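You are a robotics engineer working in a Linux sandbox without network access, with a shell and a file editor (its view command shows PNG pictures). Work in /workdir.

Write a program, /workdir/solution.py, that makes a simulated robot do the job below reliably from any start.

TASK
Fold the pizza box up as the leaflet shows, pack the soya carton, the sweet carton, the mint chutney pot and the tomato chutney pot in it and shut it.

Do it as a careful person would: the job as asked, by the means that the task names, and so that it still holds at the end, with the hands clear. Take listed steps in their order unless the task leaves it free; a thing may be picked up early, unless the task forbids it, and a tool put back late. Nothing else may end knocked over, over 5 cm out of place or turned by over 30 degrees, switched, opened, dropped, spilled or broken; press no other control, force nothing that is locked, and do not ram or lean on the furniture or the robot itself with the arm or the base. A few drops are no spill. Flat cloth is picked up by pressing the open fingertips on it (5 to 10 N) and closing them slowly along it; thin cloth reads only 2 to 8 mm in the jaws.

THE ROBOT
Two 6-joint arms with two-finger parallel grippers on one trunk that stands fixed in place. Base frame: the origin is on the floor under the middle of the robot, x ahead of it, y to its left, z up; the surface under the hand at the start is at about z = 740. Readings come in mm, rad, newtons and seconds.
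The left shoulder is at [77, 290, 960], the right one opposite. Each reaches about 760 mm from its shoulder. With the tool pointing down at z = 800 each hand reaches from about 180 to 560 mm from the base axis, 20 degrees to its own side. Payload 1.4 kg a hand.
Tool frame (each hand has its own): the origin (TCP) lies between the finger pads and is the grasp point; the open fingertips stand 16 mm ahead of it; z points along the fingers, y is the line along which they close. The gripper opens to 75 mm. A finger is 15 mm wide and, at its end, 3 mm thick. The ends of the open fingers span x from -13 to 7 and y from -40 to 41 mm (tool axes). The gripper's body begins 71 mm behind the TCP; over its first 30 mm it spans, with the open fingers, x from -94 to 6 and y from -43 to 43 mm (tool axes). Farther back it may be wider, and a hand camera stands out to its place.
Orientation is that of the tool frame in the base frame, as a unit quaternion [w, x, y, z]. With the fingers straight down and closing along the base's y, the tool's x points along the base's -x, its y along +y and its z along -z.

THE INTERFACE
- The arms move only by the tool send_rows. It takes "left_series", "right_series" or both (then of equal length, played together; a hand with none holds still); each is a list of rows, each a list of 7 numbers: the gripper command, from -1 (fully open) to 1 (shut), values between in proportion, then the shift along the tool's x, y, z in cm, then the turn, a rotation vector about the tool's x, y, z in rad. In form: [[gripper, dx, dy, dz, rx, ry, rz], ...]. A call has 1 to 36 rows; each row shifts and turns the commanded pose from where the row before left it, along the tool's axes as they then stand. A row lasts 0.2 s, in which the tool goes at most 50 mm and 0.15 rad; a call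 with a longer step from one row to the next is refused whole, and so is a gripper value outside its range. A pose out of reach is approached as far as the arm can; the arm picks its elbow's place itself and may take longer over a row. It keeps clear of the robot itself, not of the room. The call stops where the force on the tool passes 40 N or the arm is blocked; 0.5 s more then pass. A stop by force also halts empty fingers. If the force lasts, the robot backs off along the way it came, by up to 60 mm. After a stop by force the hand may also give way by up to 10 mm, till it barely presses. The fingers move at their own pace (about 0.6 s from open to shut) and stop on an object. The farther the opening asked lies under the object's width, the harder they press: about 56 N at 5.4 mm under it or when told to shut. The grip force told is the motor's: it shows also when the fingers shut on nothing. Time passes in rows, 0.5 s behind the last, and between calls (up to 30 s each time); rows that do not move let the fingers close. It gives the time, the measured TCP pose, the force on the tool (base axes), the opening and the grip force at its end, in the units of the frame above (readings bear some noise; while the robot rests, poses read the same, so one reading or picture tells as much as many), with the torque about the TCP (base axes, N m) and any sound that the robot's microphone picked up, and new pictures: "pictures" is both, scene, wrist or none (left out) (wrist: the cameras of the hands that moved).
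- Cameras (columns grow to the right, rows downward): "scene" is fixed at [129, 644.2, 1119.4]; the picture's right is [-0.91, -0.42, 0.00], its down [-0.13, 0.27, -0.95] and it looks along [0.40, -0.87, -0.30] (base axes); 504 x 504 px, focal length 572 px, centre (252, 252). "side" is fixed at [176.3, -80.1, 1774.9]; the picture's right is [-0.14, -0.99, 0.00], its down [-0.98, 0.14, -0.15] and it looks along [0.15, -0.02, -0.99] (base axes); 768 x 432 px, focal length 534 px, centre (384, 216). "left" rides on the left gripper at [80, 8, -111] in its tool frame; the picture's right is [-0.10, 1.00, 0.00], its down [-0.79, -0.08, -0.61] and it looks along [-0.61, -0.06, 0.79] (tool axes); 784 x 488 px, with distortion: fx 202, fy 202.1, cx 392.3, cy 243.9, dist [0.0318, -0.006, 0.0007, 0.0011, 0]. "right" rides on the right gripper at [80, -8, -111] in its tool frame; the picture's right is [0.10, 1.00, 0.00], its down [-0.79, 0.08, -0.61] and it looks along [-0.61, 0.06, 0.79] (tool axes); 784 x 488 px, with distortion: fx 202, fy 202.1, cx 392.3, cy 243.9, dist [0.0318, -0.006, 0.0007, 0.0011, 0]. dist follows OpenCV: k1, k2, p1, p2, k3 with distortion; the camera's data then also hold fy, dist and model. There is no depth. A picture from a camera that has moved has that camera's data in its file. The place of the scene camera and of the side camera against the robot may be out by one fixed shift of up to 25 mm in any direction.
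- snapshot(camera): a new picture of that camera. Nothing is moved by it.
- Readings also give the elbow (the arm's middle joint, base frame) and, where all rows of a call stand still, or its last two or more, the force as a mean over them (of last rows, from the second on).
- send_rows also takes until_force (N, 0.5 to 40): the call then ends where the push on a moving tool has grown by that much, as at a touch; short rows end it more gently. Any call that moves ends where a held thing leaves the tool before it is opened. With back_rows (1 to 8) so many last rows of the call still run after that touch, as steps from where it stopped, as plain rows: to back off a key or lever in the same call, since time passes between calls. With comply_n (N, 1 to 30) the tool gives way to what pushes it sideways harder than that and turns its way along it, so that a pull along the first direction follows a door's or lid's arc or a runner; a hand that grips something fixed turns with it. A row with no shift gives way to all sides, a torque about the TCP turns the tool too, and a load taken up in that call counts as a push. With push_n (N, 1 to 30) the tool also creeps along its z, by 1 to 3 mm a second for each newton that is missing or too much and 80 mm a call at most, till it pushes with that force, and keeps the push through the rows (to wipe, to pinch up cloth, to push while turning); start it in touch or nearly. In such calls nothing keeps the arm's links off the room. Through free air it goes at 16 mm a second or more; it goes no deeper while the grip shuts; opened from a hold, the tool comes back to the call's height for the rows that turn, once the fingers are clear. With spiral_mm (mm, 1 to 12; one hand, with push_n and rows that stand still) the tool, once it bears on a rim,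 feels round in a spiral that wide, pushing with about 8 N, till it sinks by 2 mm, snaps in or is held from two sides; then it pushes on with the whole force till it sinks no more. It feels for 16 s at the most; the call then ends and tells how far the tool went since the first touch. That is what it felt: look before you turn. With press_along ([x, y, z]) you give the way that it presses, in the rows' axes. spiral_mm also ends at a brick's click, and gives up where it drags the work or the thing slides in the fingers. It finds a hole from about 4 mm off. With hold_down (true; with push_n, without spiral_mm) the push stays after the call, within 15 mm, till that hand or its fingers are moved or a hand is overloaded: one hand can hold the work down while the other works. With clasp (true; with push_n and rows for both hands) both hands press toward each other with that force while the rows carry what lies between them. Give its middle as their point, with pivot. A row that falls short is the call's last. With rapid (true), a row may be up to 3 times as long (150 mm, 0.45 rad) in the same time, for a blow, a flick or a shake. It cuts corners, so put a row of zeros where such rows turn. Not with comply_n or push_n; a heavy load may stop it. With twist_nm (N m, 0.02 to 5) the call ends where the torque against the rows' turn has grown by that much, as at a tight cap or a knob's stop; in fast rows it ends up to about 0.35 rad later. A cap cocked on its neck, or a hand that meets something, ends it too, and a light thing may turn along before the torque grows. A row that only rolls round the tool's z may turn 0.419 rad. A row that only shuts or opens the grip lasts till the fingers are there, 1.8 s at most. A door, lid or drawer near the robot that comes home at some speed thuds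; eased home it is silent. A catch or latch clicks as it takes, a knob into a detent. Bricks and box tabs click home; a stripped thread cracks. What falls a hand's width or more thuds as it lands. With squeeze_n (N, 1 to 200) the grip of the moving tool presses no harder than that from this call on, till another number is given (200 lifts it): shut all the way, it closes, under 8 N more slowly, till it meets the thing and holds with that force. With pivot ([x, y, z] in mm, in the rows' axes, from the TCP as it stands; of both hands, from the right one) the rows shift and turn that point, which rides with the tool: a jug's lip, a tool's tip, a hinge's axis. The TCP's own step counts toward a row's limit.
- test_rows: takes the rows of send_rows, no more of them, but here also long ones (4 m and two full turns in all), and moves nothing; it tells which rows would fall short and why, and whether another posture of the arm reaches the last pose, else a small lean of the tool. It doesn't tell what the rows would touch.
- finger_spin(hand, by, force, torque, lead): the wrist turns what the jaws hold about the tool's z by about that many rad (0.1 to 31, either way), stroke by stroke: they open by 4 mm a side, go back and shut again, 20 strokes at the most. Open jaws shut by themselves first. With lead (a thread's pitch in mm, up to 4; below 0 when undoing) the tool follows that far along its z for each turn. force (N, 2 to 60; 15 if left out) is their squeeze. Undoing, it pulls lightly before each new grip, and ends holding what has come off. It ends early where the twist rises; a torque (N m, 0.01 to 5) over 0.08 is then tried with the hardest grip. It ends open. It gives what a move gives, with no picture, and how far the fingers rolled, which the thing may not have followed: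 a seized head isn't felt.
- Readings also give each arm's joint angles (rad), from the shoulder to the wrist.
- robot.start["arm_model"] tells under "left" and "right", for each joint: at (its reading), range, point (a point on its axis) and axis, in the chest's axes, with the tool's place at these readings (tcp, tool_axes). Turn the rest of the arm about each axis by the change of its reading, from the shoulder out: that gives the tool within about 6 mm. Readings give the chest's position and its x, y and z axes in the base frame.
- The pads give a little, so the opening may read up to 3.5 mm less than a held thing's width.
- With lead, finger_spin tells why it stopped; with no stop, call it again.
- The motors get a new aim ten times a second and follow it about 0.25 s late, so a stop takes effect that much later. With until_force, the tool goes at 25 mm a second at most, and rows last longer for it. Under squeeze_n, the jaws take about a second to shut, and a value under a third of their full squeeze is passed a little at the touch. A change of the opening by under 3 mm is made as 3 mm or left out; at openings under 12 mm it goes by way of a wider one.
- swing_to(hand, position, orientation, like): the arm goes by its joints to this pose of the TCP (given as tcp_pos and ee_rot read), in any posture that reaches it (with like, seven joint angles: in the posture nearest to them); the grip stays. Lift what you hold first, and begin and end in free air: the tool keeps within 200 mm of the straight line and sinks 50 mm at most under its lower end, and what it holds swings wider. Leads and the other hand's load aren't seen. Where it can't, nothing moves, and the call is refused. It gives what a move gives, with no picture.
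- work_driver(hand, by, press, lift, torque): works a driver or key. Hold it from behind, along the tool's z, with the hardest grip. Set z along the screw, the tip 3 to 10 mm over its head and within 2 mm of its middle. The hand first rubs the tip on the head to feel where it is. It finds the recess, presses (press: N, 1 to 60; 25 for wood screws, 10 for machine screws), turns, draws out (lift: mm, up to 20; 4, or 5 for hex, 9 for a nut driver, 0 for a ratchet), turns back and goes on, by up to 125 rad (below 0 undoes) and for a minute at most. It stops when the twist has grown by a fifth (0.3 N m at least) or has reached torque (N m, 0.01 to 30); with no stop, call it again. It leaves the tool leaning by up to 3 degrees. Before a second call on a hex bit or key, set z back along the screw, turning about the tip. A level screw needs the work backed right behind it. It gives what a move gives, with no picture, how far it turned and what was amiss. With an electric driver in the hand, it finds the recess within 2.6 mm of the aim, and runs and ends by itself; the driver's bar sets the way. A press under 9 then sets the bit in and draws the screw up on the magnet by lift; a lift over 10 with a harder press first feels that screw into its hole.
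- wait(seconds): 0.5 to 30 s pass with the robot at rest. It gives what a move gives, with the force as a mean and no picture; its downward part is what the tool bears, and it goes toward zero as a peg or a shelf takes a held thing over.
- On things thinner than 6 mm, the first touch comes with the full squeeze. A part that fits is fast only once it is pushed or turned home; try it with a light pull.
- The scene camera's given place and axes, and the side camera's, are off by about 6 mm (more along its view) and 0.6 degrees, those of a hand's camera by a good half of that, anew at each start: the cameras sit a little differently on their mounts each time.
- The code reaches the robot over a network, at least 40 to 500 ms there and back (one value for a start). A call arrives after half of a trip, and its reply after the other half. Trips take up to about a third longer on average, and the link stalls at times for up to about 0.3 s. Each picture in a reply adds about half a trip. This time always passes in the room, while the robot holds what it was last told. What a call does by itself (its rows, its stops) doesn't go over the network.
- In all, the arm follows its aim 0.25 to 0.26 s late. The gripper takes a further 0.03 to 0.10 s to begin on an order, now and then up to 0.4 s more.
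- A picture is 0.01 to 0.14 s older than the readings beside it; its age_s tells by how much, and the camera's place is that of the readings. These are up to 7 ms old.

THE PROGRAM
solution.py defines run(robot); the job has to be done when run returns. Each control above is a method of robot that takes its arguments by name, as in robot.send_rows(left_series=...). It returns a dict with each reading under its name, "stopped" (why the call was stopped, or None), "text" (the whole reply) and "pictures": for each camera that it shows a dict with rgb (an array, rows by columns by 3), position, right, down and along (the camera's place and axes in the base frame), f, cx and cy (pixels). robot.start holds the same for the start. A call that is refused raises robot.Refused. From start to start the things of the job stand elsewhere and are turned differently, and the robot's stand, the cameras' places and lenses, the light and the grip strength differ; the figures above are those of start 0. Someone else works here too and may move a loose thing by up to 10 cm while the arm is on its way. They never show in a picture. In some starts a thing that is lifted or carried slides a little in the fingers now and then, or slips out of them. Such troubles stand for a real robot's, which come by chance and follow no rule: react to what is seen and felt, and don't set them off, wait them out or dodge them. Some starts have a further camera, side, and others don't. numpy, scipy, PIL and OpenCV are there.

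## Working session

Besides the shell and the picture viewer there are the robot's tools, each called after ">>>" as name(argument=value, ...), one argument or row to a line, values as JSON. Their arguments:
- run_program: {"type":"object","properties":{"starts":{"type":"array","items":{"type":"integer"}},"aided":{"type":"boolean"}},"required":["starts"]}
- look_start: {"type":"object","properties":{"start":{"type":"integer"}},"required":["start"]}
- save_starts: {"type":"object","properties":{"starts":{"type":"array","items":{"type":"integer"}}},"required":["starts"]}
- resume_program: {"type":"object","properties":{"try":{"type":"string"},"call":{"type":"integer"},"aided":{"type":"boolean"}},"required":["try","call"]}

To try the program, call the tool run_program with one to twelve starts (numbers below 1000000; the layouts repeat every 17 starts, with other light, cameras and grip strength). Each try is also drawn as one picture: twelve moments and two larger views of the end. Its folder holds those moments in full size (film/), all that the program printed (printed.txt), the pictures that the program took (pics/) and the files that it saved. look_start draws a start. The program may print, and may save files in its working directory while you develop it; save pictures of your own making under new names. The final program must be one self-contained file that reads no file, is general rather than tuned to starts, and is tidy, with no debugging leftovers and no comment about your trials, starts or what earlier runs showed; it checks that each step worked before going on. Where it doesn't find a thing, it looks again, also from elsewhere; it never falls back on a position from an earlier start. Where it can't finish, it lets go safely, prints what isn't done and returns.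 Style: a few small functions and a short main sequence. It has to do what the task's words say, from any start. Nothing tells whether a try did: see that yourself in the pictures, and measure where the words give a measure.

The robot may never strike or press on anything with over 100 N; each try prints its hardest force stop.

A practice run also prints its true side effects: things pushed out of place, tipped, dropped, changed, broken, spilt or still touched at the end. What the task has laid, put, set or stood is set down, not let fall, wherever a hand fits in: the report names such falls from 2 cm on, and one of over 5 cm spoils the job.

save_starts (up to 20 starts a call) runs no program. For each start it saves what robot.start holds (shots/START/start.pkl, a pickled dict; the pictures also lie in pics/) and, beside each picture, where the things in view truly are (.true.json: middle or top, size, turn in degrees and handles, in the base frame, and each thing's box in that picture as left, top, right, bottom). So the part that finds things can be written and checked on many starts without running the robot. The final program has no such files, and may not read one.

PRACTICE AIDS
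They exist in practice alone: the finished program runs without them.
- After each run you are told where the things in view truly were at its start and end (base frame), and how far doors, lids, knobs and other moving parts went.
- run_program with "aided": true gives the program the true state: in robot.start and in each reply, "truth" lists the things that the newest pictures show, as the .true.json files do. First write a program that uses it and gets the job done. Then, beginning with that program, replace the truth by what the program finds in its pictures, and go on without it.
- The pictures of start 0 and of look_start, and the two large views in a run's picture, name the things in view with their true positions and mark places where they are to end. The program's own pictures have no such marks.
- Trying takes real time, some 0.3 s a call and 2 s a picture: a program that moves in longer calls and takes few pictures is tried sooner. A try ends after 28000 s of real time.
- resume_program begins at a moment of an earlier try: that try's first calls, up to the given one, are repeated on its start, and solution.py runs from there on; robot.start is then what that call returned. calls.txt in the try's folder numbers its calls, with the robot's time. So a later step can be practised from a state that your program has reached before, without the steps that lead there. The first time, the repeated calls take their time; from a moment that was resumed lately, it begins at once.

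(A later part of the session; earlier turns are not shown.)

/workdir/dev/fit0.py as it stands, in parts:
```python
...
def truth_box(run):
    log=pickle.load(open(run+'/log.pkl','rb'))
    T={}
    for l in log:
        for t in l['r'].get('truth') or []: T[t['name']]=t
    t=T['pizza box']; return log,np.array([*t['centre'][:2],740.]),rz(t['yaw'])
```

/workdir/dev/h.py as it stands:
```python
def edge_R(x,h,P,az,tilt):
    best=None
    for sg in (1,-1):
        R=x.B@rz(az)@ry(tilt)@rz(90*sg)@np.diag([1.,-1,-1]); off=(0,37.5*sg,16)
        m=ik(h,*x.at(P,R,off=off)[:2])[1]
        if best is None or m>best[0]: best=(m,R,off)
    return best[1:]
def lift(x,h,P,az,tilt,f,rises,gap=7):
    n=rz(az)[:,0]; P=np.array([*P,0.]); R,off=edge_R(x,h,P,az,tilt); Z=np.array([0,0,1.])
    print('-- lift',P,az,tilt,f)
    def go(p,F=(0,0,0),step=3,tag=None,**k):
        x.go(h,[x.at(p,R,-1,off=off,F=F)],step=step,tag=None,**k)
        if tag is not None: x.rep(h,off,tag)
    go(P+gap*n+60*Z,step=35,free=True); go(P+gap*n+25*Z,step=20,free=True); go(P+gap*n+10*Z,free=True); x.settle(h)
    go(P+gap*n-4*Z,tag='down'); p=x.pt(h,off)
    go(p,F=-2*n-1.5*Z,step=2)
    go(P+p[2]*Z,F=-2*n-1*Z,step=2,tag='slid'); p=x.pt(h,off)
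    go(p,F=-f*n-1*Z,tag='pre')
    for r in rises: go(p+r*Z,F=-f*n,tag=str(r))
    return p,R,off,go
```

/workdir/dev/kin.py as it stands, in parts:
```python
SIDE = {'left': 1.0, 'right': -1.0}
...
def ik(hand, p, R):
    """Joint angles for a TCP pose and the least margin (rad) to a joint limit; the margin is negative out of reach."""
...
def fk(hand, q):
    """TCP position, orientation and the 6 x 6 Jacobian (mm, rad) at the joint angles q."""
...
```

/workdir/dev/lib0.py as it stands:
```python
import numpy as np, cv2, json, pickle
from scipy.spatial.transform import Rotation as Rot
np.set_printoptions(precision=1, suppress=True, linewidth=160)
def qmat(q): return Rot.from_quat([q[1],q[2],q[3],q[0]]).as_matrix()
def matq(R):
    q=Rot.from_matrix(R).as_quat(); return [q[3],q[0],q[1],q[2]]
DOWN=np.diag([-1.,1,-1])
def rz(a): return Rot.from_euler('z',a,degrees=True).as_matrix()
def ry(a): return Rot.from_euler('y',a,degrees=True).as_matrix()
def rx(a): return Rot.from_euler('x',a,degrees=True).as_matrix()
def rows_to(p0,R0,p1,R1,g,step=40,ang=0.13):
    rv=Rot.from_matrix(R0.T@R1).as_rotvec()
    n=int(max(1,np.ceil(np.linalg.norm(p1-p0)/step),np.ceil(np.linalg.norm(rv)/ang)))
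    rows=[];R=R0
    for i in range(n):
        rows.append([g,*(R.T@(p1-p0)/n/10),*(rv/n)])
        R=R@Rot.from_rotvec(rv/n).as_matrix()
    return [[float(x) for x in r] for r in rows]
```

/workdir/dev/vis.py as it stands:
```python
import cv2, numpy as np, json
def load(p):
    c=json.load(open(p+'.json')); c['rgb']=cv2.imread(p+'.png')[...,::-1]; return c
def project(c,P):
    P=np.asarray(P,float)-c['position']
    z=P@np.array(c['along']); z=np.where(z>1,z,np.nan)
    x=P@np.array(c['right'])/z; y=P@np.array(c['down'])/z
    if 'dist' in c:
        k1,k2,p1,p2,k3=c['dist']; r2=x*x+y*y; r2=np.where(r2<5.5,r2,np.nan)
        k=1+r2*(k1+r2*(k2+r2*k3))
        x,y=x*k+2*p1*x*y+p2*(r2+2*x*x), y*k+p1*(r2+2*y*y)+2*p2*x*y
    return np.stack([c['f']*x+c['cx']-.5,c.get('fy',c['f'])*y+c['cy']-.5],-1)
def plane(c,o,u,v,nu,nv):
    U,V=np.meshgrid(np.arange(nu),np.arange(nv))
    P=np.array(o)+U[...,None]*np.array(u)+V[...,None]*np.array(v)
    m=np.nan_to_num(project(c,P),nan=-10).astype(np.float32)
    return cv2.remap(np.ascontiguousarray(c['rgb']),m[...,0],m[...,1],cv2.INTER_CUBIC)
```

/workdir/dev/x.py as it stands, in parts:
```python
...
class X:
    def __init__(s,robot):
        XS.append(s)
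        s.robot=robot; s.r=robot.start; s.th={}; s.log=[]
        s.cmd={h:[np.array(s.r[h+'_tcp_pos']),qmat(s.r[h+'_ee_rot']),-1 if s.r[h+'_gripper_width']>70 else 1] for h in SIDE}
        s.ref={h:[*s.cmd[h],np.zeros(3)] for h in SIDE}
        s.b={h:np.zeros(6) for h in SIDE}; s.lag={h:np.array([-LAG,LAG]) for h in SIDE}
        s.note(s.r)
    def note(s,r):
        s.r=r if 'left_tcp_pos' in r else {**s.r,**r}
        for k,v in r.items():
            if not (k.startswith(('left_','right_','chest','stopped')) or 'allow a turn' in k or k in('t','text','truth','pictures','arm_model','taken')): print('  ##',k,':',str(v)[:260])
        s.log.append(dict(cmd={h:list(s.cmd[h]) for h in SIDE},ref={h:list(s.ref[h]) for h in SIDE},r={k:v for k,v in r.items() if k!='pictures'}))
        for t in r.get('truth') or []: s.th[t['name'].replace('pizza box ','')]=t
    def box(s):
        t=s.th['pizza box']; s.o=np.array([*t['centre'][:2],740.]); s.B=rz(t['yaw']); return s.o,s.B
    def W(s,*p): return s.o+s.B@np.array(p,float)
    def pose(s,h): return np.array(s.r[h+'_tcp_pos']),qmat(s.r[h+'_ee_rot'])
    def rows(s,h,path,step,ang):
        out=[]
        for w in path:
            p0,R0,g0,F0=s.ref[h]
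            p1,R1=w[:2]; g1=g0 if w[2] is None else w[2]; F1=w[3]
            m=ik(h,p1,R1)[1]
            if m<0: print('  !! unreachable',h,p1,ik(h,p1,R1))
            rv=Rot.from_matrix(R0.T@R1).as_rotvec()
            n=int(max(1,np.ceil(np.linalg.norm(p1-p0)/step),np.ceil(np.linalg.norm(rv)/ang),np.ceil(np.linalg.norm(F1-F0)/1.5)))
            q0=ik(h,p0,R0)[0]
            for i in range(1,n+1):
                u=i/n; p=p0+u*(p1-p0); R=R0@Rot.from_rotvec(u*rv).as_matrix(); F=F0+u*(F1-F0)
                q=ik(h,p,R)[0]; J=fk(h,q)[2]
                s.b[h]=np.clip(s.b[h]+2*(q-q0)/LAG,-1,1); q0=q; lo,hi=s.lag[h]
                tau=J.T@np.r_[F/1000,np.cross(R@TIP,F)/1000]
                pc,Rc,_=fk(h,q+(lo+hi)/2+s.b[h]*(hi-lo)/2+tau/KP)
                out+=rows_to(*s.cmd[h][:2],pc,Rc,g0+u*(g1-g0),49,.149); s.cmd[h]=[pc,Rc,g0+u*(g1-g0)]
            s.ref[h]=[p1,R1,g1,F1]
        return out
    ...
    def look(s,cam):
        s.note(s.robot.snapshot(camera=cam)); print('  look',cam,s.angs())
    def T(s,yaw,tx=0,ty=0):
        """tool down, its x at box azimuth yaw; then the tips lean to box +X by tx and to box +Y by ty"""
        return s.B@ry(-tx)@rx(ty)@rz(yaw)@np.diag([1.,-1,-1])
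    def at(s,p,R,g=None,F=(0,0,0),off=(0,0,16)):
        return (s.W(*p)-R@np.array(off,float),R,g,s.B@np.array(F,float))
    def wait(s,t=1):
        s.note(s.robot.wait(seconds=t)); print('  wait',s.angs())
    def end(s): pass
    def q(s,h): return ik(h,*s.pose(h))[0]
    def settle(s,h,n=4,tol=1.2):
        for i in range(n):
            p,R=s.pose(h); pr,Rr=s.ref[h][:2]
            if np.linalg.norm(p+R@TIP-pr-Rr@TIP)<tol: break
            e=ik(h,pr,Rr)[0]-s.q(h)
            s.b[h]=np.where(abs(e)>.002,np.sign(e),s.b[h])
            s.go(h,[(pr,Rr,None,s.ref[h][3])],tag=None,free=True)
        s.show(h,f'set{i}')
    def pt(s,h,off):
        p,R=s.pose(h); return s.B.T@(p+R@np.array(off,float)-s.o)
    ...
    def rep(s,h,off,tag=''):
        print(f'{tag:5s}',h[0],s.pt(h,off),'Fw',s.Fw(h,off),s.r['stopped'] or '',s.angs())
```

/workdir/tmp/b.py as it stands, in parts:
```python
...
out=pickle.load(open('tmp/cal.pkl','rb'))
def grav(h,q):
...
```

```bash
cd /workdir; sed -i "s/    T={}\n//" dev/fit0.py; sed -i "s/log=pickle.load(open(run+'\/log.pkl','rb'))/log=[l for l in pickle.load(open(run+'\/log.pkl','rb')) if 'left_tcp_pos' in l['r']]/" dev/fit0.py; python3 tmp/a.py 2>&1 | grep -v Warn; python3 tmp/b.py
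```

```text
runs/017_start3 left [98, 92, 65, 95, 158, 70, 105, 165, 130, 71, 129, 119, 75, 90, 61, 91, 127, 99, 103, 151, 120, 138]
runs/017_start3 right [172, 146, 179, 162, 219, 123, 169, 114, 244, 258, 169, 139, 149, 241, 218, 87, 138, 234, 133, 197, 121, 155]
runs/017_start13 left [148, 135, 134, 190, 207, 139, 185, 230, 273, 153, 178, 210, 147, 204, 84, 108, 243, 160, 131, 227, 291, 134]
runs/017_start13 right [164, 147, 181, 177, 242, 87, 132, 158, 165, 260, 247, 171, 137, 228, 226, 89, 135, 143, 138, 191, 106, 153]
[0.02, -0.11, -0.07, 0.06, 0.21, 0.3, -0.17, 0.04, -0.25, -0.36, -0.4, -1.5, -0.71, 0.11, 0.01, 0.3, 0.0]
runs/017_start3 left
dp [ -1.  -13.7   5. ] dq [ 2.  -1.5  1.6 -4.4  3.  -1.5] g [11.8  5.4  0.6  0.2 -0. ] E [  6  19 -17   7  -5  -7]
dp [ -5.  -20.1   5.7] dq [ 2.4  1.7 -3.9  0.3  2.1 -0.2] g [12.   5.4  0.2 -0.2  0. ] E [ 7  9  3  2 14 -8]
dp [ -4.5 -17.6   2.8] dq [ 2.3 -2.9  4.9 -6.3  2.7 -0.9] g [13.5  5.5  0.3  0.1 -0. ] E [  5  29 -32  14  -3  -8]
dp [ -9.  -15.5  14.9] dq [ 3.3 -1.6  2.  -3.6  3.6 -0.9] g [ 9.4  4.4  1.  -0.2  0. ] E [ -4  14  16 -18   5  -8]
dp [ -1.2 -11.1   9. ] dq [ 2.5 -2.5  2.3 -3.9  2.9 -1.4] g [ 9.4  5.5  0.6  0.1 -0. ] E [ -3 -14  12  -8  -6  10]
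dp [ -5.1 -15.6   7.3] dq [ 2.2  0.5 -1.7 -0.4  2.3 -0.4] g [12.   5.5  0.3 -0.2  0. ] E [  4 -15   6  15  11  -6]
dp [ -4.6 -13.9  10.1] dq [ 2.4 -1.5  1.4 -2.7  2.9 -1.2] g [11.8  5.8  0.6 -0.1  0. ] E [  1 -16   5  -9  -7  -7]
dp [-10.7 -12.9  10.2] dq [ 2.1 -1.4  2.9 -4.1  3.1 -1.7] g [14.5  6.   0.9 -0.2  0.1] E [  7  11  -2 -18   9  -3]
dp [ -4.  -15.7   6.2] dq [ 2.4 -5.3  9.3 -8.6  2.7 -1. ] g [13.5  5.6  0.4  0.1 -0. ] E [ 0  9 -3  4 -8  7]
dp [ -2.3 -18.4   4.9] dq [ 2.4 -0.6  0.1 -2.8  2.  -0.6] g [11.4  5.4  0.2 -0.   0. ] E [  4 -19  16 -12   3 -10]
dp [ -4.2 -13.9  11.9] dq [ 2.5 -2.4  2.8 -3.8  2.7 -1.3] g [11.1  5.7  0.7 -0.1  0. ] E [  3  17  17 -16   9  13]
dp [ -5.4 -17.9   9.8] dq [ 2.7 -0.4 -0.4 -2.2  3.  -0.7] g [10.8  5.8  0.6 -0.1  0. ] E [  3 -18  12   9  -5 -13]
dp [ -7.2 -12.8  11.4] dq [ 2.4 -1.3  0.1 -0.6  1.9 -0.5] g [ 9.3  4.8  0.5 -0.2 -0. ] E [-3  7  5 -2  2  7]
dp [ -2.2 -15.    5.8] dq [ 1.9 -0.1 -1.2 -1.3  1.2 -1. ] g [10.7  5.2  0.  -0.1  0. ] E [  0  19 -19  16  -7  -9]
runs/017_start3 right
dp [-4.4 -0.7  8.7] dq [-1.5 -3.9  2.6 -1.4 -2.2 -2.3] g [ 5.8  4.7 -0.   0.1  0. ] E [ 7 12  6 -8  8 10]
dp [-3.8 -7.2 11.2] dq [-2.  -3.   3.7 -3.5 -3.3 -2.4] g [ 9.8  5.2  0.7  0.2 -0. ] E [ -6   9  -7  -3 -13  -5]
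dp [-8.6 -0.4  5.1] dq [-0.1 -4.4  5.8 -3.7 -1.8 -1. ] g [10.8  5.3  0.2 -0.2  0. ] E [  6  15 -23  18   9  15]
dp [-1.6  0.9 -0.5] dq [-0.4 -2.9  3.5 -3.7 -2.  -1.2] g [10.5  4.6 -0.3 -0.3  0. ] E [ 6  9  9 -7 -8 -9]
dp [-3.4  0.2  5.2] dq [-0.3 -3.5  3.1 -2.6 -1.8 -1.8] g [ 7.9  5.2  0.2 -0.2  0. ] E [ -4 -12  14 -13  -7   6]
dp [-7.9  5.2  4.7] dq [ 0.1 -3.9  2.2 -0.5 -2.2 -0.6] g [ 4.3  4.8  0.1 -0.2 -0. ] E [ 1 -5 11  4 11 15]
dp [-10.5  -1.5  11.6] dq [-1.  -5.1  2.8  0.3 -2.1 -2.3] g [ 4.   4.4  0.7  0.1 -0. ] E [ -4  12  18 -28 -15  10]
dp [ 1.  -9.2  4.3] dq [-2.3 -2.2  1.8 -2.3 -2.4 -3.5] g [ 8.   4.8 -0.2  0.2 -0. ] E [ -9   6   0  -2   4 -14]
dp [-1.8 -4.3  6.8] dq [-1.1 -3.6  3.4 -2.6 -1.7 -2.1] g [ 7.9  4.7  0.1  0.1 -0. ] E [  4  11  -6 -11   6   6]
dp [ 0.6 -7.   8.2] dq [-1.5 -2.2  1.8 -2.1 -2.3 -2.4] g [10.2  5.3  0.1  0.1 -0. ] E [-8 13 -7 -2 -9 -6]
dp [-5.4 -5.8  8.5] dq [-1.  -3.7  4.9 -3.7 -1.8 -2. ] g [10.4  5.3  0.6 -0.  -0. ] E [  8   5   8 -24  13  11]
dp [2.6 2.1 4.6] dq [-1.1 -3.7  1.8 -2.1 -3.4 -2.6] g [ 4.7  4.9  0.4 -0.3  0. ] E [ -6 -12  19 -14   8  -2]
dp [-0.2 -8.4  9.8] dq [-2.6 -2.7  2.2 -1.5 -3.1 -3.7] g [ 7.1  3.9  0.3  0.3 -0. ] E [ -6  13   9 -11 -17   4]
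dp [ 4.7 -4.5  8.9] dq [-1.7 -2.5  2.6 -2.8 -3.3 -2.9] g [10.5  4.8 -0.1  0.2 -0. ] E [-5  8 -3 -2  6 -3]
dp [-4.1 -1.4  7.9] dq [-1.2 -3.8  3.3 -2.8 -2.6 -2.4] g [ 6.7  5.1  0.7 -0.2  0. ] E [ -5 -17  21 -21  -5   8]
dp [1.1 0.1 1.8] dq [-1.  -3.2  2.2 -2.5 -1.8 -1.8] g [ 6.1  4.7 -0.2 -0.1  0. ] E [ 7  6  0 -7 -2 -7]
dp [-2.1 -4.3 11.1] dq [-1.2 -3.6  4.1 -3.4 -2.2 -1.9] g [10.6  5.   0.4  0.1 -0. ] E [ -4  -1  14 -24 -13   9]
dp [ 2.  -8.7  2.6] dq [-1.9 -2.3  2.2 -3.2 -2.1 -3. ] g [ 9.8  4.6 -0.4  0.1 -0. ] E [-8 11 11  2 -8  2]
dp [ -2.9 -10.3   9. ] dq [-2.2 -1.9  2.3 -1.8 -3.  -3.4] g [10.   4.4  0.2  0.4 -0. ] E [ -8  10  -4 -14 -13   1]
runs/017_start13 left
dp [-0.8  6.2  0. ] dq [-0.5 -0.9  1.5 -0.7 -0.1 -1.2] g [11.6  5.4  0.8  0.2 -0. ] E [  6  20 -22  -5  -5   7]
dp [ 0.9  3.9 -0.6] dq [-0.4 -0.9  1.8 -1.  -0.2 -0.9] g [13.   5.5  0.3 -0.  -0. ] E [  4  24 -27  16   7   7]
dp [-1.1  3.3 -1.5] dq [-0.1 -0.4  1.  -0.6 -0.2 -1.6] g [10.8  5.6  1.1 -0.  -0. ] E [ -4 -15   3  -4  -7  -6]
dp [ 4.8  3.7 -5. ] dq [-0.5  0.4  0.3 -0.5  0.3 -1.4] g [11.8  5.4  0.5  0.2 -0. ] E [ 7  9 -1 -5 -7 -2]
dp [-1.8  3.7 -0.6] dq [-0.3 -0.6  1.3 -0.8 -0.4 -1.3] g [11.5  5.5  0.8  0.1 -0. ] E [ -2  12 -17  -9   5  11]
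dp [ 5.7  2.6 -4.9] dq [-0.5  0.9 -0.7  0.2  0.3 -1.2] g [13.3  5.5  0.3  0.1 -0. ] E [  3  20 -19   9   3 -11]
dp [-0.4 -0.   3.1] dq [ 0.1 -0.5  0.1  0.4  0.1 -1.1] g [ 9.5  4.4  1.  -0.1  0. ] E [ -4  18  13 -11   8 -14]
dp [-0.4  2.4 -0.4] dq [-0.1 -0.6  1.1 -0.8  0.  -1.3] g [ 9.7  5.5  0.6  0.1 -0. ] E [-4  6  8  1 -6 11]
dp [ 2.5  6.2 -4.1] dq [-0.6 -0.9  2.7 -1.8 -0.  -1.3] g [14.   5.8  0.6  0.2 -0. ] E [  5  12  -2   2 -10  10]
dp [ 1.2  3.2 -2.1] dq [-0.2 -0.   0.6 -0.4  0.1 -0.9] g [11.7  5.5  0.4 -0.2  0. ] E [  4 -17  11  -5   8  -5]
dp [-1.3  0.4  0.2] dq [ 0.3 -0.3  0.6 -0.3  0.4 -1. ] g [11.8  5.9  0.7 -0.1  0. ] E [ -1  13 -13   1  -2  -2]
dp [ 4.   2.8 -2.7] dq [-0.4  0.7 -0.9  0.7 -0.  -1.4] g [14.2  6.   0.9 -0.2  0.1] E [  6  13  -7 -12   5  -5]
dp [ 3.4 -0.8 -1.8] dq [-0.   1.9 -3.5  1.8  0.3 -1.1] g [13.6  5.6  0.4  0.1 -0. ] E [ -2  13 -15  10  -8   4]
dp [ 3.4 -0.5 -2.5] dq [-0.2  1.  -1.1  0.4  0.2 -0.8] g [11.2  5.4  0.2 -0.   0. ] E [  5 -16   7  -7   3  -6]
dp [-1.6  1.6  3.3] dq [ 0.1 -1.   1.1 -0.4  0.2 -1.2] g [11.3  5.7  0.7 -0.1  0. ] E [-2 15 12 -8 10 12]
dp [ 0.5  3.7 -3.7] dq [-0.3 -0.   0.7 -0.2 -0.  -0.8] g [12.4  5.8  0.6 -0.1 -0. ] E [ 6 13 -8  2  9  8]
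dp [ 3.4  0.3 -1.9] dq [-0.2  0.9 -1.   0.6  0.3 -1.1] g [10.5  5.8  0.7 -0.1  0. ] E [  5 -16  10   5  -9  -8]
dp [0.6 2.1 1.2] dq [-0.3 -0.3  0.   0.5 -0.5 -1.7] g [ 7.1  5.3  1.  -0.1  0. ] E [ -3 -12   8  -2   2  11]
dp [-2.   4.1 -0.6] dq [-0.1 -0.6  1.1 -0.3 -0.1 -0.7] g [ 9.2  4.9  0.6 -0.2 -0. ] E [  4  11 -10   4  -8   9]
runs/017_start13 right
dp [-1.1 -1.4  3.5] dq [-1.3  0.4 -1.   2.  -1.5  0.6] g [ 4.7  4.6  0.   0.1 -0. ] E [ 8 13  0  0 10 11]
dp [-0.8  2.2  0.1] dq [-0.4  0.8 -1.4  2.1 -1.4  1.6] g [ 8.6  4.9  0.7  0.2 -0. ] E [ -4  10 -12   1  -6  -5]
dp [-3.2 -4.7  1.5] dq [-0.9 -0.3 -0.3  1.5 -1.2  1. ] g [10.3  5.2  0.1 -0.2  0. ] E [  6  20 -21  12  12   9]
dp [ 3.4 -7.6  2.2] dq [-1.4  0.2 -0.8  1.1 -0.2  0.5] g [10.4  4.6 -0.4 -0.3  0. ] E [  4  10   9  -7 -10 -12]
dp [-1.7 -5.4  1.9] dq [-1.2 -0.  -0.5  1.5 -0.9  0.3] g [ 7.4  5.1  0.1 -0.2  0. ] E [ -5 -10   5  -2  -7   4]
dp [-0.3  2.8 -2.7] dq [-0.1  0.3 -0.8  1.3 -1.3  1.8] g [ 8.7  5.3  0.9 -0.2  0. ] E [-4 12  7 -8 -9 -9]
dp [ 2.   1.9 -3.3] dq [-0.2  1.4 -2.4  2.8 -1.5  1.8] g [6.6 5.3 0.9 0.  0. ] E [ -3 -12   6  -2  -3  -6]
dp [4.8 1.4 2.2] dq [-0.1  1.7 -2.6  2.1 -1.4  1.3] g [10.2  4.6 -0.5  0.1 -0. ] E [ -3  13 -12   7  -8   5]
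dp [ 2.7 -1.   2.5] dq [-0.8  1.6 -1.9  1.7 -1.2  0.9] g [ 6.6  4.7 -0.2  0.2 -0. ] E [  9 -12   8  -9  -7  -1]
dp [-0.8 -8.2  3.2] dq [-1.8  0.1 -0.8  2.3 -0.8 -0. ] g [ 7.3  4.7  0.1  0.1 -0. ] E [  5  17 -19   5   7   7]
dp [2.4 2.5 2.2] dq [-0.2  1.7 -2.6  2.7 -1.2  1.5] g [ 8.8  5.2  0.1  0.2 -0. ] E [ -4  17 -18   6  -6  -9]
dp [-2.3 -6.2 -1.2] dq [-1.1  0.3 -0.7  2.1 -1.2  0.8] g [ 9.7  5.2  0.6 -0.  -0. ] E [  5  15 -12  -8  13   6]
dp [-0.  -0.3  2.7] dq [-0.8  0.8 -1.6  2.5 -1.3  0.8] g [ 5.9  3.6  0.3  0.3 -0. ] E [ -7   6   1  13  -7 -11]
dp [2.  2.9 2.3] dq [-0.2  0.8 -1.5  1.4 -1.6  1.6] g [ 9.2  4.6 -0.1  0.2 -0. ] E [ -4  11 -11   4  13 -12]
dp [ 1.3 -4.6  0.2] dq [-0.9  0.6 -1.6  2.  -0.7  0.7] g [10.3  4.4  0.2 -0.4  0. ] E [  3  19 -22  17   9   8]
dp [-0.8  2.1 -1.6] dq [-0.4  0.6 -1.   1.9 -1.3  1.6] g [ 5.6  5.   0.6 -0.2  0. ] E [ -7  -8   4  -7 -10   8]
dp [ 3.2 -3.9  3.7] dq [-0.9  1.8 -3.9  3.1 -0.6  1. ] g [12.   4.5 -0.5  0.1 -0. ] E [  7  13 -11   4  -3  -6]
dp [0.4 1.9 0.8] dq [-0.3  1.2 -2.4  3.  -1.2  1.5] g [ 9.3  4.7  0.4  0.1 -0. ] E [ -9 -12   7 -12  -7  -9]
dp [4.3 1.1 3.5] dq [-0.2  1.4 -2.3  2.1 -1.2  1.1] g [ 8.5  4.4 -0.4  0.1 -0. ] E [-4  9  3  2 -6  8]
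dp [-1.9 -2.1  2.4] dq [-0.8  0.3 -1.4  2.4 -1.1  1.2] g [9.4 4.8 0.5 0.2 0. ] E [ -7  17 -17  10 -11 -14]
```

```bash
cd /workdir; cat > tmp/c.py <<'EOF'
import sys; sys.path.insert(0,'/workdir/tmp')
from b import *
def ortho(C):
    u,_,vt=np.linalg.svd(C); return u@vt
for (run,h),(o,B,D) in out.items():
    print(run,h)
    for d in D:
        c0=d['c0']; C0=ortho(np.array([c0['right'],c0['down'],c0['along']]).T)
        d['Cm']=d['R'].T@C0; d['pm']=d['R'].T@(c0['position']-d['p'])
        d['C']=ortho(np.array([d['d'][k] for k in('right','down','along')]).T); d['pc']=d['d']['position']
        d['q']=ik(h,d['p'],d['R'])[0]; d['g']=grav(h,d['q']); d['E']=ik(h,*d['cmd'][:2])[0]-d['q']
        cov=d['cov']+np.diag([.1,.1,.1,1e-3*.5,1e-3*.5,1e-3*.5])**2
        d['W']=np.linalg.cholesky(np.linalg.inv(cov)).T
    Cm=ortho(np.mean([d['Cm'] for d in D],0)); pm=np.mean([d['pm'] for d in D],0)
    for name,use in (('off',[]),('off+cam',['cam']),('+grav',['cam','g']),('+lash',['cam','g','l']),('+gsign',['cam','g','s']),('all',['cam','g','l','s'])):
        def model(v,d):
            dq=v[:6].copy()
            if 'g' in use: dq+=v[15:21]*(d['g']-np.array([0,9,5,0,0,0]))
            if 'l' in use: dq+=v[21:27]*np.tanh(d['E']/.003)
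            if 's' in use: dq+=v[27:33]*np.tanh(d['g']/.03)
            p,R,_=fk(h,d['q']+dq); c=v[6:12] if 'cam' in use else np.zeros(6)
            B2=B@Rot.from_rotvec([0,0,v[14]]).as_matrix(); o2=o+[v[12],v[13],0]
            return B2.T@(p+R@(pm+c[:3])-o2),B2.T@R@Rot.from_rotvec(c[3:]).as_matrix()@Cm
        def err(v,d):
            p,C=model(v,d); return np.r_[p-d['pc'],Rot.from_matrix(C@d['C'].T).as_rotvec()]
        sig=np.r_[[.05]*6,[3]*3,[.01]*3,.3,.3,.005,[.02]*6,[.01]*12]
        r=least_squares(lambda v:np.r_[np.concatenate([d['W']@err(v,d) for d in D]),v/sig],np.zeros(33),x_scale=sig,loss='soft_l1')
        v=r.x; e=[]
        for d in D:
            if np.sqrt(np.diag(d['cov']))[:3].max()<1.5:
                z=err(v,d); t=d['C']@Cm.T@([0,0,16]-pm); e.append(np.r_[z[:3]+np.cross(z[3:],t),np.degrees(z[3:])])
        print(f'{name:8s} cost {r.cost:.0f} rms',np.sqrt(np.mean(np.square(e),0)),'off',np.degrees(v[:6]).round(1),'cam',v[6:9].round(1),np.degrees(v[9:12]).round(1))
        if name=='all': print('   g',np.degrees(v[15:21]),'lash',np.degrees(v[21:27]),'sign',np.degrees(v[27:33]))
EOF
python3 tmp/c.py
```

```text
runs/017_start3 left
off      cost 640 rms [2.86 2.18 1.7  0.22 0.32 0.2 ] off [ 2.   0.3 -1.4 -2.3  1.3 -3.6] cam [ 0.  0. -0.] [-0. -0. -0.]
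off+cam  cost 301 rms [1.42 1.24 1.16 0.2  0.3  0.19] off [ 1.7  0.3 -0.3 -3.4  1.1 -3.4] cam [-3.9 -2.  -4.3] [-0.2 -0.1  0.2]
+grav    cost 230 rms [1.24 1.35 0.86 0.12 0.28 0.19] off [ 1.5 -0.8  0.7 -3.6  1.1 -3.5] cam [-3.6 -2.1 -2.2] [-0.2 -0.1  0.2]
+lash    cost 174 rms [1.08 0.99 0.71 0.11 0.3  0.14] off [ 1.8 -0.6  0.5 -3.5  1.1 -3.5] cam [-3.8 -2.  -2. ] [-0.2 -0.1  0.2]
+gsign   cost 226 rms [1.25 1.34 0.86 0.11 0.27 0.19] off [ 1.5 -0.8  0.8 -3.7  1.1 -3.5] cam [-3.5 -2.1 -2.3] [-0.2 -0.1  0.2]
all      cost 164 rms [1.11 0.89 0.69 0.11 0.28 0.15] off [ 1.8 -0.6  0.5 -3.7  1.1 -3.4] cam [-3.8 -2.  -2.2] [-0.2 -0.1  0.2]
   g [ 0.    0.07  0.05 -0.08  0.09 -0.46] lash [-0.19 -0.06 -0.05 -0.01 -0.03  0.04] sign [-0.   -0.02  0.02  0.22  0.08  0.19]
runs/017_start3 right
off      cost 968 rms [3.12 2.72 1.9  0.39 0.5  0.24] off [-1.3 -1.6  1.  -2.3 -2.2 -1.5] cam [-0.  0. -0.] [0. 0. 0.]
off+cam  cost 465 rms [1.22 1.42 0.99 0.2  0.42 0.18] off [-1.2 -1.   1.6 -3.1 -2.6 -1.3] cam [ 0.4 -1.7 -7.2] [ 0.5 -0.6  0.1]
+grav    cost 293 rms [1.06 1.54 0.92 0.23 0.35 0.18] off [-1.2 -1.9  2.7 -3.2 -2.7 -1.6] cam [ 0.5 -2.4 -6. ] [ 0.5 -0.6  0.1]
+lash    cost 254 rms [0.92 1.4  0.8  0.23 0.29 0.14] off [-1.3 -1.5  2.1 -3.1 -2.7 -1.5] cam [ 0.4 -2.1 -6.1] [ 0.5 -0.6  0.1]
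+gsign   cost 284 rms [1.07 1.48 0.94 0.23 0.34 0.17] off [-1.2 -1.8  2.6 -3.2 -2.7 -1.6] cam [ 0.6 -2.3 -6.1] [ 0.5 -0.6  0.1]
all      cost 243 rms [1.01 1.29 0.85 0.22 0.29 0.13] off [-1.3 -1.5  2.2 -3.2 -2.7 -1.5] cam [ 0.7 -2.  -6.6] [ 0.5 -0.6  0.1]
   g [ 0.    0.1   0.05 -0.03 -0.34  0.11] lash [-0.16  0.05  0.    0.01 -0.03 -0.04] sign [-0.   -0.05  0.07  0.11  0.09  0.08]
runs/017_start13 left
off      cost 668 rms [1.58 1.7  2.23 0.28 0.21 0.32] off [-0.4 -0.1  0.5 -0.4 -0.4 -1.7] cam [-0.  0. -0.] [-0.  0.  0.]
off+cam  cost 496 rms [2.28 1.17 1.87 0.15 0.49 0.31] off [-0.2  0.5  0.4 -0.6  0.  -1.1] cam [-2.4  2.8 -3.9] [ 0.3  0.1 -0.1]
+grav    cost 441 rms [1.71 1.3  1.75 0.16 0.47 0.27] off [-0.5 -0.1  1.4 -0.9 -0.2 -1.4] cam [-2.6  2.  -4.4] [ 0.2  0.1 -0.1]
+lash    cost 270 rms [1.21 0.82 1.44 0.13 0.35 0.16] off [-0.4 -0.3  1.2 -0.9 -0.2 -1.4] cam [-1.4  1.9 -2.8] [ 0.1  0.2 -0.1]
+gsign   cost 439 rms [1.72 1.29 1.75 0.16 0.47 0.28] off [-0.5 -0.1  1.4 -0.9 -0.2 -1.4] cam [-2.5  2.  -4.4] [ 0.2  0.1 -0.1]
all      cost 264 rms [1.23 0.79 1.45 0.13 0.35 0.15] off [-0.4 -0.2  1.1 -0.9 -0.2 -1.4] cam [-1.4  1.9 -3.1] [ 0.1  0.2 -0.1]
   g [-0.    0.07 -0.03 -0.03 -0.19 -4.23] lash [-0.21 -0.1  -0.05  0.04 -0.    0.01] sign [ 0.   -0.01  0.04 -0.03  0.12  0.03]
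runs/017_start13 right
off      cost 622 rms [1.67 2.32 1.48 0.27 0.4  0.15] off [-1.  -0.7  0.7  1.4 -1.   1.7] cam [-0. -0.  0.] [-0.  0.  0.]
off+cam  cost 429 rms [1.1  1.23 1.11 0.2  0.46 0.17] off [-0.8 -0.4  1.3  0.7 -1.3  1.7] cam [-0.5 -1.4 -4.3] [ 0.4 -0.1  0.2]
+grav    cost 336 rms [1.22 1.13 0.96 0.2  0.4  0.15] off [-0.7 -0.9  1.8  0.6 -1.3  1.6] cam [-0.5 -2.1 -3.8] [0.4 0.  0.2]
+lash    cost 243 rms [1.18 0.63 0.97 0.17 0.39 0.12] off [-0.7 -0.5  1.6  0.4 -1.2  1.7] cam [-0.2 -2.  -5.3] [0.4 0.  0.2]
+gsign   cost 324 rms [1.12 1.17 0.97 0.21 0.38 0.14] off [-0.7 -0.8  1.7  0.6 -1.2  1.6] cam [-0.4 -1.8 -3.6] [ 0.3 -0.1  0.2]
all      cost 236 rms [1.1  0.69 0.96 0.2  0.37 0.12] off [-0.7 -0.4  1.5  0.5 -1.1  1.7] cam [-0.1 -1.9 -5. ] [ 0.3 -0.   0.2]
   g [-0.    0.08  0.11 -0.1  -0.52  0.28] lash [-0.19 -0.04  0.02 -0.    0.07 -0.09] sign [ 0.   -0.02  0.05  0.11 -0.03  0.11]
```

```bash
cd /workdir; cat > tmp/d.py <<'EOF'
import sys; sys.path.insert(0,'/workdir/tmp')
from b import *
Q=[];G=[]
for (run,h),(o,B,D) in out.items():
    for d in D:
        q=ik(h,d['p'],d['R'])[0]; G.append(grav(h,q)[1]); Q.append([np.sin(q[1]),np.sin(q[1]+q[2]-.24),np.sin(q[1]+q[2]+q[3]),1])
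c,res,*_=np.linalg.lstsq(np.array(Q),np.array(G),rcond=None); print(c,np.sqrt(res/len(G)))
EOF
python3 tmp/d.py
python3 - <<'EOF'
s=open('/workdir/dev/x.py').read()
s=s.replace("XS=[]","""XS=[]
CAL={412:{'left':[1.8,-.6,.5,-3.5,1.1,-3.5],'right':[-1.3,-1.5,2.1,-3.1,-2.7,-1.5]},392:{'left':[-.4,-.3,1.2,-.9,-.2,-1.4],'right':[-.7,-.5,1.6,.4,-1.2,1.7]}}""")
s=s.replace("""        s.ref={h:[*s.cmd[h],np.zeros(3)] for h in SIDE}
""","")
s=s.replace("""        s.note(s.r)
    def note""","""        s.note(s.r); s.off={h:np.radians(v) for h,v in CAL[int(s.th['pizza box']['centre'][0])].items()}
        s.ref={h:[*s.pose(h),s.cmd[h][2],np.zeros(3)] for h in SIDE}
    def corr(s,h,q):
        return s.off[h]+[-.0033*s.b[h][0],.0013*(7.5*np.sin(q[1])+4.5*np.sin(q[1]+q[2]-.24)+np.sin(q[1:4].sum())-9),0,0,0,0]
    def q(s,h): return ik(h,np.array(s.r[h+'_tcp_pos']),qmat(s.r[h+'_ee_rot']))[0]
    def pose(s,h): q=s.q(h); return fk(h,q+s.corr(h,q))[:2]
    def ikc(s,h,p,R): q=ik(h,p,R)[0]; return q-s.corr(h,q)
    def note""")
s=s.replace("ref={h:list(s.ref[h]) for h in SIDE},","")
s=s.replace("    def pose(s,h): return np.array(s.r[h+'_tcp_pos']),qmat(s.r[h+'_ee_rot'])\n","").replace("    def q(s,h): return ik(h,*s.pose(h))[0]\n","")
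s=s.replace("pc,Rc,_=fk(h,q+(lo+hi)/2","pc,Rc,_=fk(h,q-s.corr(h,q)+(lo+hi)/2")
s=s.replace("e=ik(h,pr,Rr)[0]-s.q(h)","e=s.ikc(h,pr,Rr)-s.q(h)")
open('/workdir/dev/x.py','w').write(s)
EOF
./mk e2
```

```text
[ 8.59  5.28  1.53 -0.09] [0.03]
```

>>> run_program(
  starts=[3],
  aided=true,
)

```text
start 3: the program ran to its end; ended at 56 s after 45 calls; force stops 0; side effects: snack box is still touched; picture: runs/018_start3/film.png
truly, at the start (base frame, mm): pizza box middle [412.0, -172.0, 741.0], turned -166.0 degrees; soya carton middle [458.0, 156.0, 764.0], turned -88.0 degrees; pizza box inside top [413.0, -173.0, 743.0], turned -166.0 degrees; sweet carton middle [537.0, 159.0, 760.0], turned -88.0 degrees; mint chutney pot middle [305.0, 152.0, 763.0], turned -88.0 degrees; tomato chutney pot middle [380.0, 154.0, 763.0], turned -88.0 degrees; pizza box right front ear middle [276.0, -84.0, 741.0], turned to -0.0 degrees (shut 90.0, open 0.0); pizza box front wall middle [385.0, -58.0, 741.0], turned to -0.0 degrees (shut 90.0, open 0.0); pizza box wall top middle [378.0, -30.0, 741.0], turned to -0.0 degrees (shut 90.0, open 0.0); pizza box inner wall middle [372.0, -3.0, 741.0], turned to 0.0 degrees (shut 90.0, open 0.0); pizza box right side middle [304.0, -198.0, 741.0], turned to 0.0 degrees (shut 90.0, open 0.0); pizza box left front ear middle [493.0, -31.0, 741.0], turned to -0.0 degrees (shut 90.0, open 0.0); pizza box left side middle [521.0, -145.0, 741.0], turned to 0.0 degrees (shut 90.0, open 0.0); pizza box right back ear middle [331.0, -311.0, 741.0], turned to 0.0 degrees (shut 90.0, open 0.0); pizza box back wall middle [440.0, -285.0, 741.0], turned to -0.0 degrees (shut 90.0, open 0.0); snack board middle [420.0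, 155.0, 744.0], turned -88.0 degrees
truly, at the end (base frame, mm): pizza box middle [412.0, -172.0, 741.0], turned -166.0 degrees; soya carton middle [458.0, 156.0, 764.0], turned -88.0 degrees; pizza box inside top [413.0, -173.0, 743.0], turned -166.0 degrees; sweet carton middle [537.0, 159.0, 760.0], turned -88.0 degrees; mint chutney pot middle [305.0, 152.0, 763.0], turned -88.0 degrees; tomato chutney pot middle [380.0, 154.0, 763.0], turned -88.0 degrees; pizza box right front ear middle [276.0, -84.0, 744.0], turned to 4.4 degrees (shut 90.0, open 0.0); pizza box right side middle [304.0, -198.0, 741.0], turned to 0.0 degrees (shut 90.0, open 0.0); pizza box back wall middle [440.0, -285.0, 741.0], turned to 0.0 degrees (shut 90.0, open 0.0); pizza box wall top middle [378.0, -30.0, 742.0], turned to 0.9 degrees (shut 90.0, open 0.0); pizza box right back ear middle [332.0, -311.0, 741.0], turned to 0.0 degrees (shut 90.0, open 0.0); pizza box front wall middle [385.0, -58.0, 741.0], turned to -0.0 degrees (shut 90.0, open 0.0); pizza box inner wall middle [372.0, -3.0, 742.0], turned to 1.1 degrees (shut 90.0, open 0.0); pizza box left side middle [521.0, -145.0, 741.0], turned to 0.0 degrees (shut 90.0, open 0.0); pizza box left back ear middle [548.0, -258.0, 741.0], turned to 0.0 degrees (shut 90.0, open 0.0); pizza box left front ear middle [493.0, -31.0, 742.0], turned to -0.0 degrees (shut 90.0, open 0.0)
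truly, parts that move: pizza box right front ear turns from 90 (shut) to 0 (open) degrees: -0 at the start, -0 to 16.4 on the way, 4.4 at the end; pizza box front wall turns from 90 (shut) to 0 (open) degrees: -0 at the start, -0 to 4.7 on the way, -0 at the end; pizza box wall top turns from 90 (shut) to 0 (open) degrees: -0 at the start, -0 to 2.2 on the way, 0.9 at the end; pizza box inner wall turns from 90 (shut) to 0 (open) degrees: 0 at the start, 0 to 1.8 on the way, 1.1 at the end; pizza box right side turns from 90 (shut) to 0 (open) degrees: 0 at the start, 0 to 0 on the way, 0 at the end; pizza box left front ear turns from 90 (shut) to 0 (open) degrees: -0 at the start, -0 to -0 on the way, -0 at the end; pizza box left side turns from 90 (shut) to 0 (open) degrees: 0 at the start, 0 to 0 on the way, 0 at the end; pizza box right back ear turns from 90 (shut) to 0 (open) degrees: 0 at the start, 0 to 0 on the way, 0 at the end
```

```bash
cd /workdir; ./pr
```

```text
runs/018_start3
      r tip [20.7 21.5  2.9] err [ 0.7  1.5 -0.1] F [ 1.  0. 16.] w 0   | box [0. 0. 1.] -166 0
-- lift [   0. -196.    0.] -90 8 2.5
set3  l tip [   0.7 -166.4   16.1] err [ 0.7 -0.6  0.9] F [-1.  1.  0.] w 75   | box [0. 0. 1.] -166 0
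down  l [   0.  -202.7    0.7] Fw [ 0.1 -0.4  2.1]   | box [0. 0. 1.] -166 0
slid  l [  -3.  -190.2    1.2] Fw [-0.2 -1.2  0.8]   | box [0. 0. 1.] -166 0
pre   l [  -2.6 -189.9    1.6] Fw [ 0.3 -2.5  1.4]   | box [0. 0. 1.] -166 0
3     l [  -2.8 -189.4    2.2] Fw [ 0.4 -2.5 -0.5]   | box [0. 0. 1.] -166 0
6     l [  -2.9 -189.2    4.3] Fw [ 0.4 -2.4 -0.8]  fw=1.3 | box [0. 0. 1.] -166 0
9     l [  -2.8 -189.2    9. ] Fw [ 0.3 -2.4 -0.3]  iw=0.8 wt=1.1 fw=2.9 | box [0. 0. 1.] -166 0
12    l [  -2.7 -188.9   11.6] Fw [ 0.3 -2.2 -0.5]  iw=1.3 wt=1.7 fw=3.8 | box [0. 0. 1.] -166 0
16    l [  -2.9 -188.6   14.5] Fw [ 0.3 -2.  -1. ]  iw=1.8 wt=2.2 fw=4.7 | box [0. 0. 1.] -166 0
20    l [  -7.8 -177.9   20.7] Fw [-0.1 -1.  -1. ]  wt=0.9 iw=1.1 | box [0. 0. 1.] -166 0
30    l [ -11.1 -172.3   31.1] Fw [-0.7 -0.  -1.4]  wt=0.9 iw=1.1 | box [0. 0. 1.] -166 0
  look scene wt=0.9 iw=1.1 | box [0. 0. 1.] -166 0
  wait iw=1.1 wt=0.9 | box [0. 0. 1.] -166 0
-- lift [ 105. -146.    0.] -90 8 2.5
set3  l tip [ 105.8 -117.4   14.2] err [ 0.8 -1.5 -1.1] F [ 2. -6.  1.] w 75  wt=0.9 iw=1.1 | box [0. 0. 1.] -166 0
down  l [ 105.4 -151.8    1.5] Fw [-0.  -0.5  2.5]  wt=0.9 iw=1.1 | box [0. 0. 1.] -166 0
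slid  l [ 106.  -145.5    2. ] Fw [ 0.2 -1.8  1.1]  wt=0.9 iw=1.1 | box [0. 0. 1.] -166 0
pre   l [ 106.2 -145.2    2.2] Fw [ 0.1 -2.4  1.2]  wt=0.9 iw=1.1 | box [0. 0. 1.] -166 0
3     l [ 106.4 -145.     3.3] Fw [ 0.4 -2.5 -0.4]  rfe=0.9 wt=0.9 iw=1.1 | box [0. 0. 1.] -166 0
6     l [ 106.5 -144.7    5.7] Fw [ 0.3 -2.5 -1. ]  rfe=2.6 wt=0.9 iw=1.1 | box [0. 0. 1.] -166 0
9     l [ 106.5 -144.7    7. ] Fw [ 0.4 -2.3 -1.6]  rfe=4.3 wt=0.9 iw=1.1 | box [0. 0. 1.] -166 0
12    l [ 106.3 -144.2   11.8] Fw [ 0.3 -2.3 -0.9]  rfe=8.9 wt=0.9 iw=1.1 | box [0. 0. 1.] -166 0
16    l [ 106.  -143.8   14.7] Fw [ 0.4 -2.3 -1.2]  rfe=11.7 wt=0.9 iw=1.1 | box [0. 0. 1.] -166 0
20    l [ 105.9 -143.    19.6] Fw [ 0.3 -2.1 -1. ]  rfe=16.4 wt=0.9 iw=1.1 | box [0. 0. 1.] -166 0
30    l [ 103.1 -131.2   34.4] Fw [-0.1 -0.7 -0.1]  rfe=4.4 wt=0.9 iw=1.1 | box [0. 0. 1.] -166 0
  look scene rfe=4.4 wt=0.9 iw=1.1 | box [0. 0. 1.] -166 0
  wait rfe=4.4 wt=0.9 iw=1.1 | box [0. 0. 1.] -166 0
```

```bash
cd /workdir; cat >> dev/h.py <<'EOF'
PARK={'left':(np.array([230,420,1000.]),rz(20)@DOWN),'right':(np.array([230,-480,1000.]),rz(-20)@DOWN)}
def park(x,h):
    x.go(h,[(x.ref[h][0]+[0,0,90],x.ref[h][1],None,np.zeros(3)),(*PARK[h],-1,np.zeros(3))],tag=None)
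def sc(a): return np.sin(np.radians(a)),np.cos(np.radians(a))
EOF
cat > dev/e2.py <<'EOF'
def run(robot):
    x=X(robot); x.box()
    L=x.T(0,0,-20)
    x.go('right',[x.at((20,20,150),L,1),x.at((20,20,20),L)],still=2,free=True,tag=None)
    x.go('right',[x.at((20,20,3),L),x.at((20,20,3),L,F=(0,0,-18))],step=5,tag=None,pictures='wrist')
    x.go('left',[x.at((0,-170,150),x.T(0),-1)],free=True,tag=None,pictures='wrist')
    p,R,off,go=lift(x,'left',(105,-147),-90,12,4,(6,12,18))
    def rel(tag):
        q=x.pt('left',off); go(q+[0,-25,0],step=8,tag=tag); return q
    rel('rel')
    go((105,-165,10),step=8,free=True); go((105,-152,4),free=True); go((105,-150,-2),tag='down'); z=x.pt('left',off)[2]
    go((105,-146,z),F=(0,2,-1),tag='in')
    a0=5
    for a in (30,60,90,110,130,150):
        for b in list(np.arange(a0,a,15))+[a]:
            s,c=sc(b); r=57 if b<80 else 45; d=min(12,2+b/5) if b<80 else 0
            go((105,-88-r*c-3*s,r*s-d),step=5,F=(0,1,0),tag=f'{b}' if b==a else None)
        a0=a
        s,c=sc(max(10,a-70)); go((105,-88-r*c-25,max(4,min(r*s-15,35))),step=8,tag='rel'); a0=max(5,x.th['right front ear']['now'])
    x.wait(20)
    park(x,'left')
    # pinch
    h='right'; x.go(h,[x.at((20,20,80),L,-1)],tag=None)
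    inner=(0,-37.5,16); outer=(0,37.5,16)
    def go(p,t,g=None,F=(0,0,0),tag=None,**k):
        x.go(h,[x.at(p,x.T(90,-t),g,off=inner,F=F)],tag=None,**k)
        if tag: x.rep(h,outer,tag); print('       in',x.pt(h,inner),'w',x.r['right_gripper_width'],x.r['right_grip_force'])
    go((66,10,60),3,-1,free=True); go((66,10,14),3,step=10,free=True); x.settle(h)
    go((66,10,3),3,step=3); go((66,10,3),3,F=(0,0,-15),tag='press')
    x.go(h,[x.at((66,10,3),x.T(90,-3),1,off=inner,F=(0,0,-15))],tag=None,still=6,squeeze_n=8); x.rep(h,outer,'sq'); print(x.r['right_gripper_width'])
    for t in (1,-2,-5,-8,-12,-16,-20): go((68,10,3),t,F=(0,0,-15),ang=.03,tag=str(t))
    x.look('scene')
EOF
./mk e2
```

```text
(no output)
```

>>> run_program(
  starts=[3],
  aided=true,
)

```text
start 3: the program ran to its end; ended at 145 s after 79 calls; force stops 0; side effects: snack box is still touched; picture: runs/019_start3/film.png
truly, at the start (base frame, mm): pizza box middle [412.0, -172.0, 741.0], turned -166.0 degrees; soya carton middle [458.0, 156.0, 764.0], turned -88.0 degrees; pizza box inside top [413.0, -173.0, 743.0], turned -166.0 degrees; sweet carton middle [537.0, 159.0, 760.0], turned -88.0 degrees; mint chutney pot middle [305.0, 152.0, 763.0], turned -88.0 degrees; tomato chutney pot middle [380.0, 154.0, 763.0], turned -88.0 degrees; pizza box right front ear middle [276.0, -84.0, 741.0], turned to -0.0 degrees (shut 90.0, open 0.0); pizza box front wall middle [385.0, -58.0, 741.0], turned to -0.0 degrees (shut 90.0, open 0.0); pizza box wall top middle [378.0, -30.0, 741.0], turned to -0.0 degrees (shut 90.0, open 0.0); pizza box inner wall middle [372.0, -3.0, 741.0], turned to 0.0 degrees (shut 90.0, open 0.0); pizza box right side middle [304.0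, -198.0, 741.0], turned to 0.0 degrees (shut 90.0, open 0.0); pizza box left front ear middle [493.0, -31.0, 741.0], turned to -0.0 degrees (shut 90.0, open 0.0); pizza box left side middle [521.0, -145.0, 741.0], turned to 0.0 degrees (shut 90.0, open 0.0); pizza box right back ear middle [331.0, -311.0, 741.0], turned to 0.0 degrees (shut 90.0, open 0.0); pizza box back wall middle [440.0, -285.0, 741.0], turned to -0.0 degrees (shut 90.0, open 0.0); snack board middle [420.0, 155.0, 744.0], turned -88.0 degrees
truly, at the end (base frame, mm): pizza box middle [408.0, -176.0, 741.0], turned -166.0 degrees; soya carton middle [458.0, 156.0, 764.0], turned -88.0 degrees; pizza box inside top [408.0, -177.0, 743.0], turned -166.0 degrees; sweet carton middle [537.0, 159.0, 760.0], turned -88.0 degrees; mint chutney pot middle [305.0, 152.0, 763.0], turned -88.0 degrees; tomato chutney pot middle [380.0, 154.0, 763.0], turned -88.0 degrees; pizza box right side middle [299.0, -203.0, 742.0], turned to 0.9 degrees (shut 90.0, open 0.0); pizza box right front ear middle [277.0, -113.0, 771.0], turned to 80.8 degrees (shut 90.0, open 0.0); pizza box right back ear middle [328.0, -316.0, 742.0], turned to 0.0 degrees (shut 90.0, open 0.0); pizza box back wall middle [436.0, -289.0, 742.0], turned to 0.0 degrees (shut 90.0, open 0.0); pizza box front wall middle [379.0, -62.0, 742.0], turned to 0.0 degrees (shut 90.0, open 0.0); pizza box wall top middle [372.0, -35.0, 742.0], turned to -0.0 degrees (shut 90.0, open 0.0); pizza box inner wall middle [365.0, -8.0, 742.0], turned to -0.0 degrees (shut 90.0, open 0.0); pizza box left side middle [516.0, -148.0, 742.0], turned to 0.0 degrees (shut 90.0, open 0.0); pizza box left back ear middle [544.0, -261.0, 742.0], turned to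 0.0 degrees (shut 90.0, open 0.0); pizza box right lid wing middle [366.0, -425.0, 742.0], turned to 0.0 degrees (shut 90.0, open 0.0)
truly, parts that move: pizza box right front ear turns from 90 (shut) to 0 (open) degrees: -0 at the start, -0 to 152.2 on the way, 80.8 at the end; pizza box front wall turns from 90 (shut) to 0 (open) degrees: -0 at the start, -0 to -0 on the way, 0 at the end; pizza box wall top turns from 90 (shut) to 0 (open) degrees: -0 at the start, -0 to -0 on the way, -0 at the end; pizza box inner wall turns from 90 (shut) to 0 (open) degrees: 0 at the start, 0 to 0 on the way, -0 at the end; pizza box right side turns from 90 (shut) to 0 (open) degrees: 0 at the start, 0 to 15.1 on the way, 0.9 at the end; pizza box left front ear turns from 90 (shut) to 0 (open) degrees: -0 at the start, -0 to -0 on the way, 0 at the end; pizza box left side turns from 90 (shut) to 0 (open) degrees: 0 at the start, 0 to 0 on the way, 0 at the end; pizza box right back ear turns from 90 (shut) to 0 (open) degrees: 0 at the start, 0 to 0 on the way, 0 at the end
```

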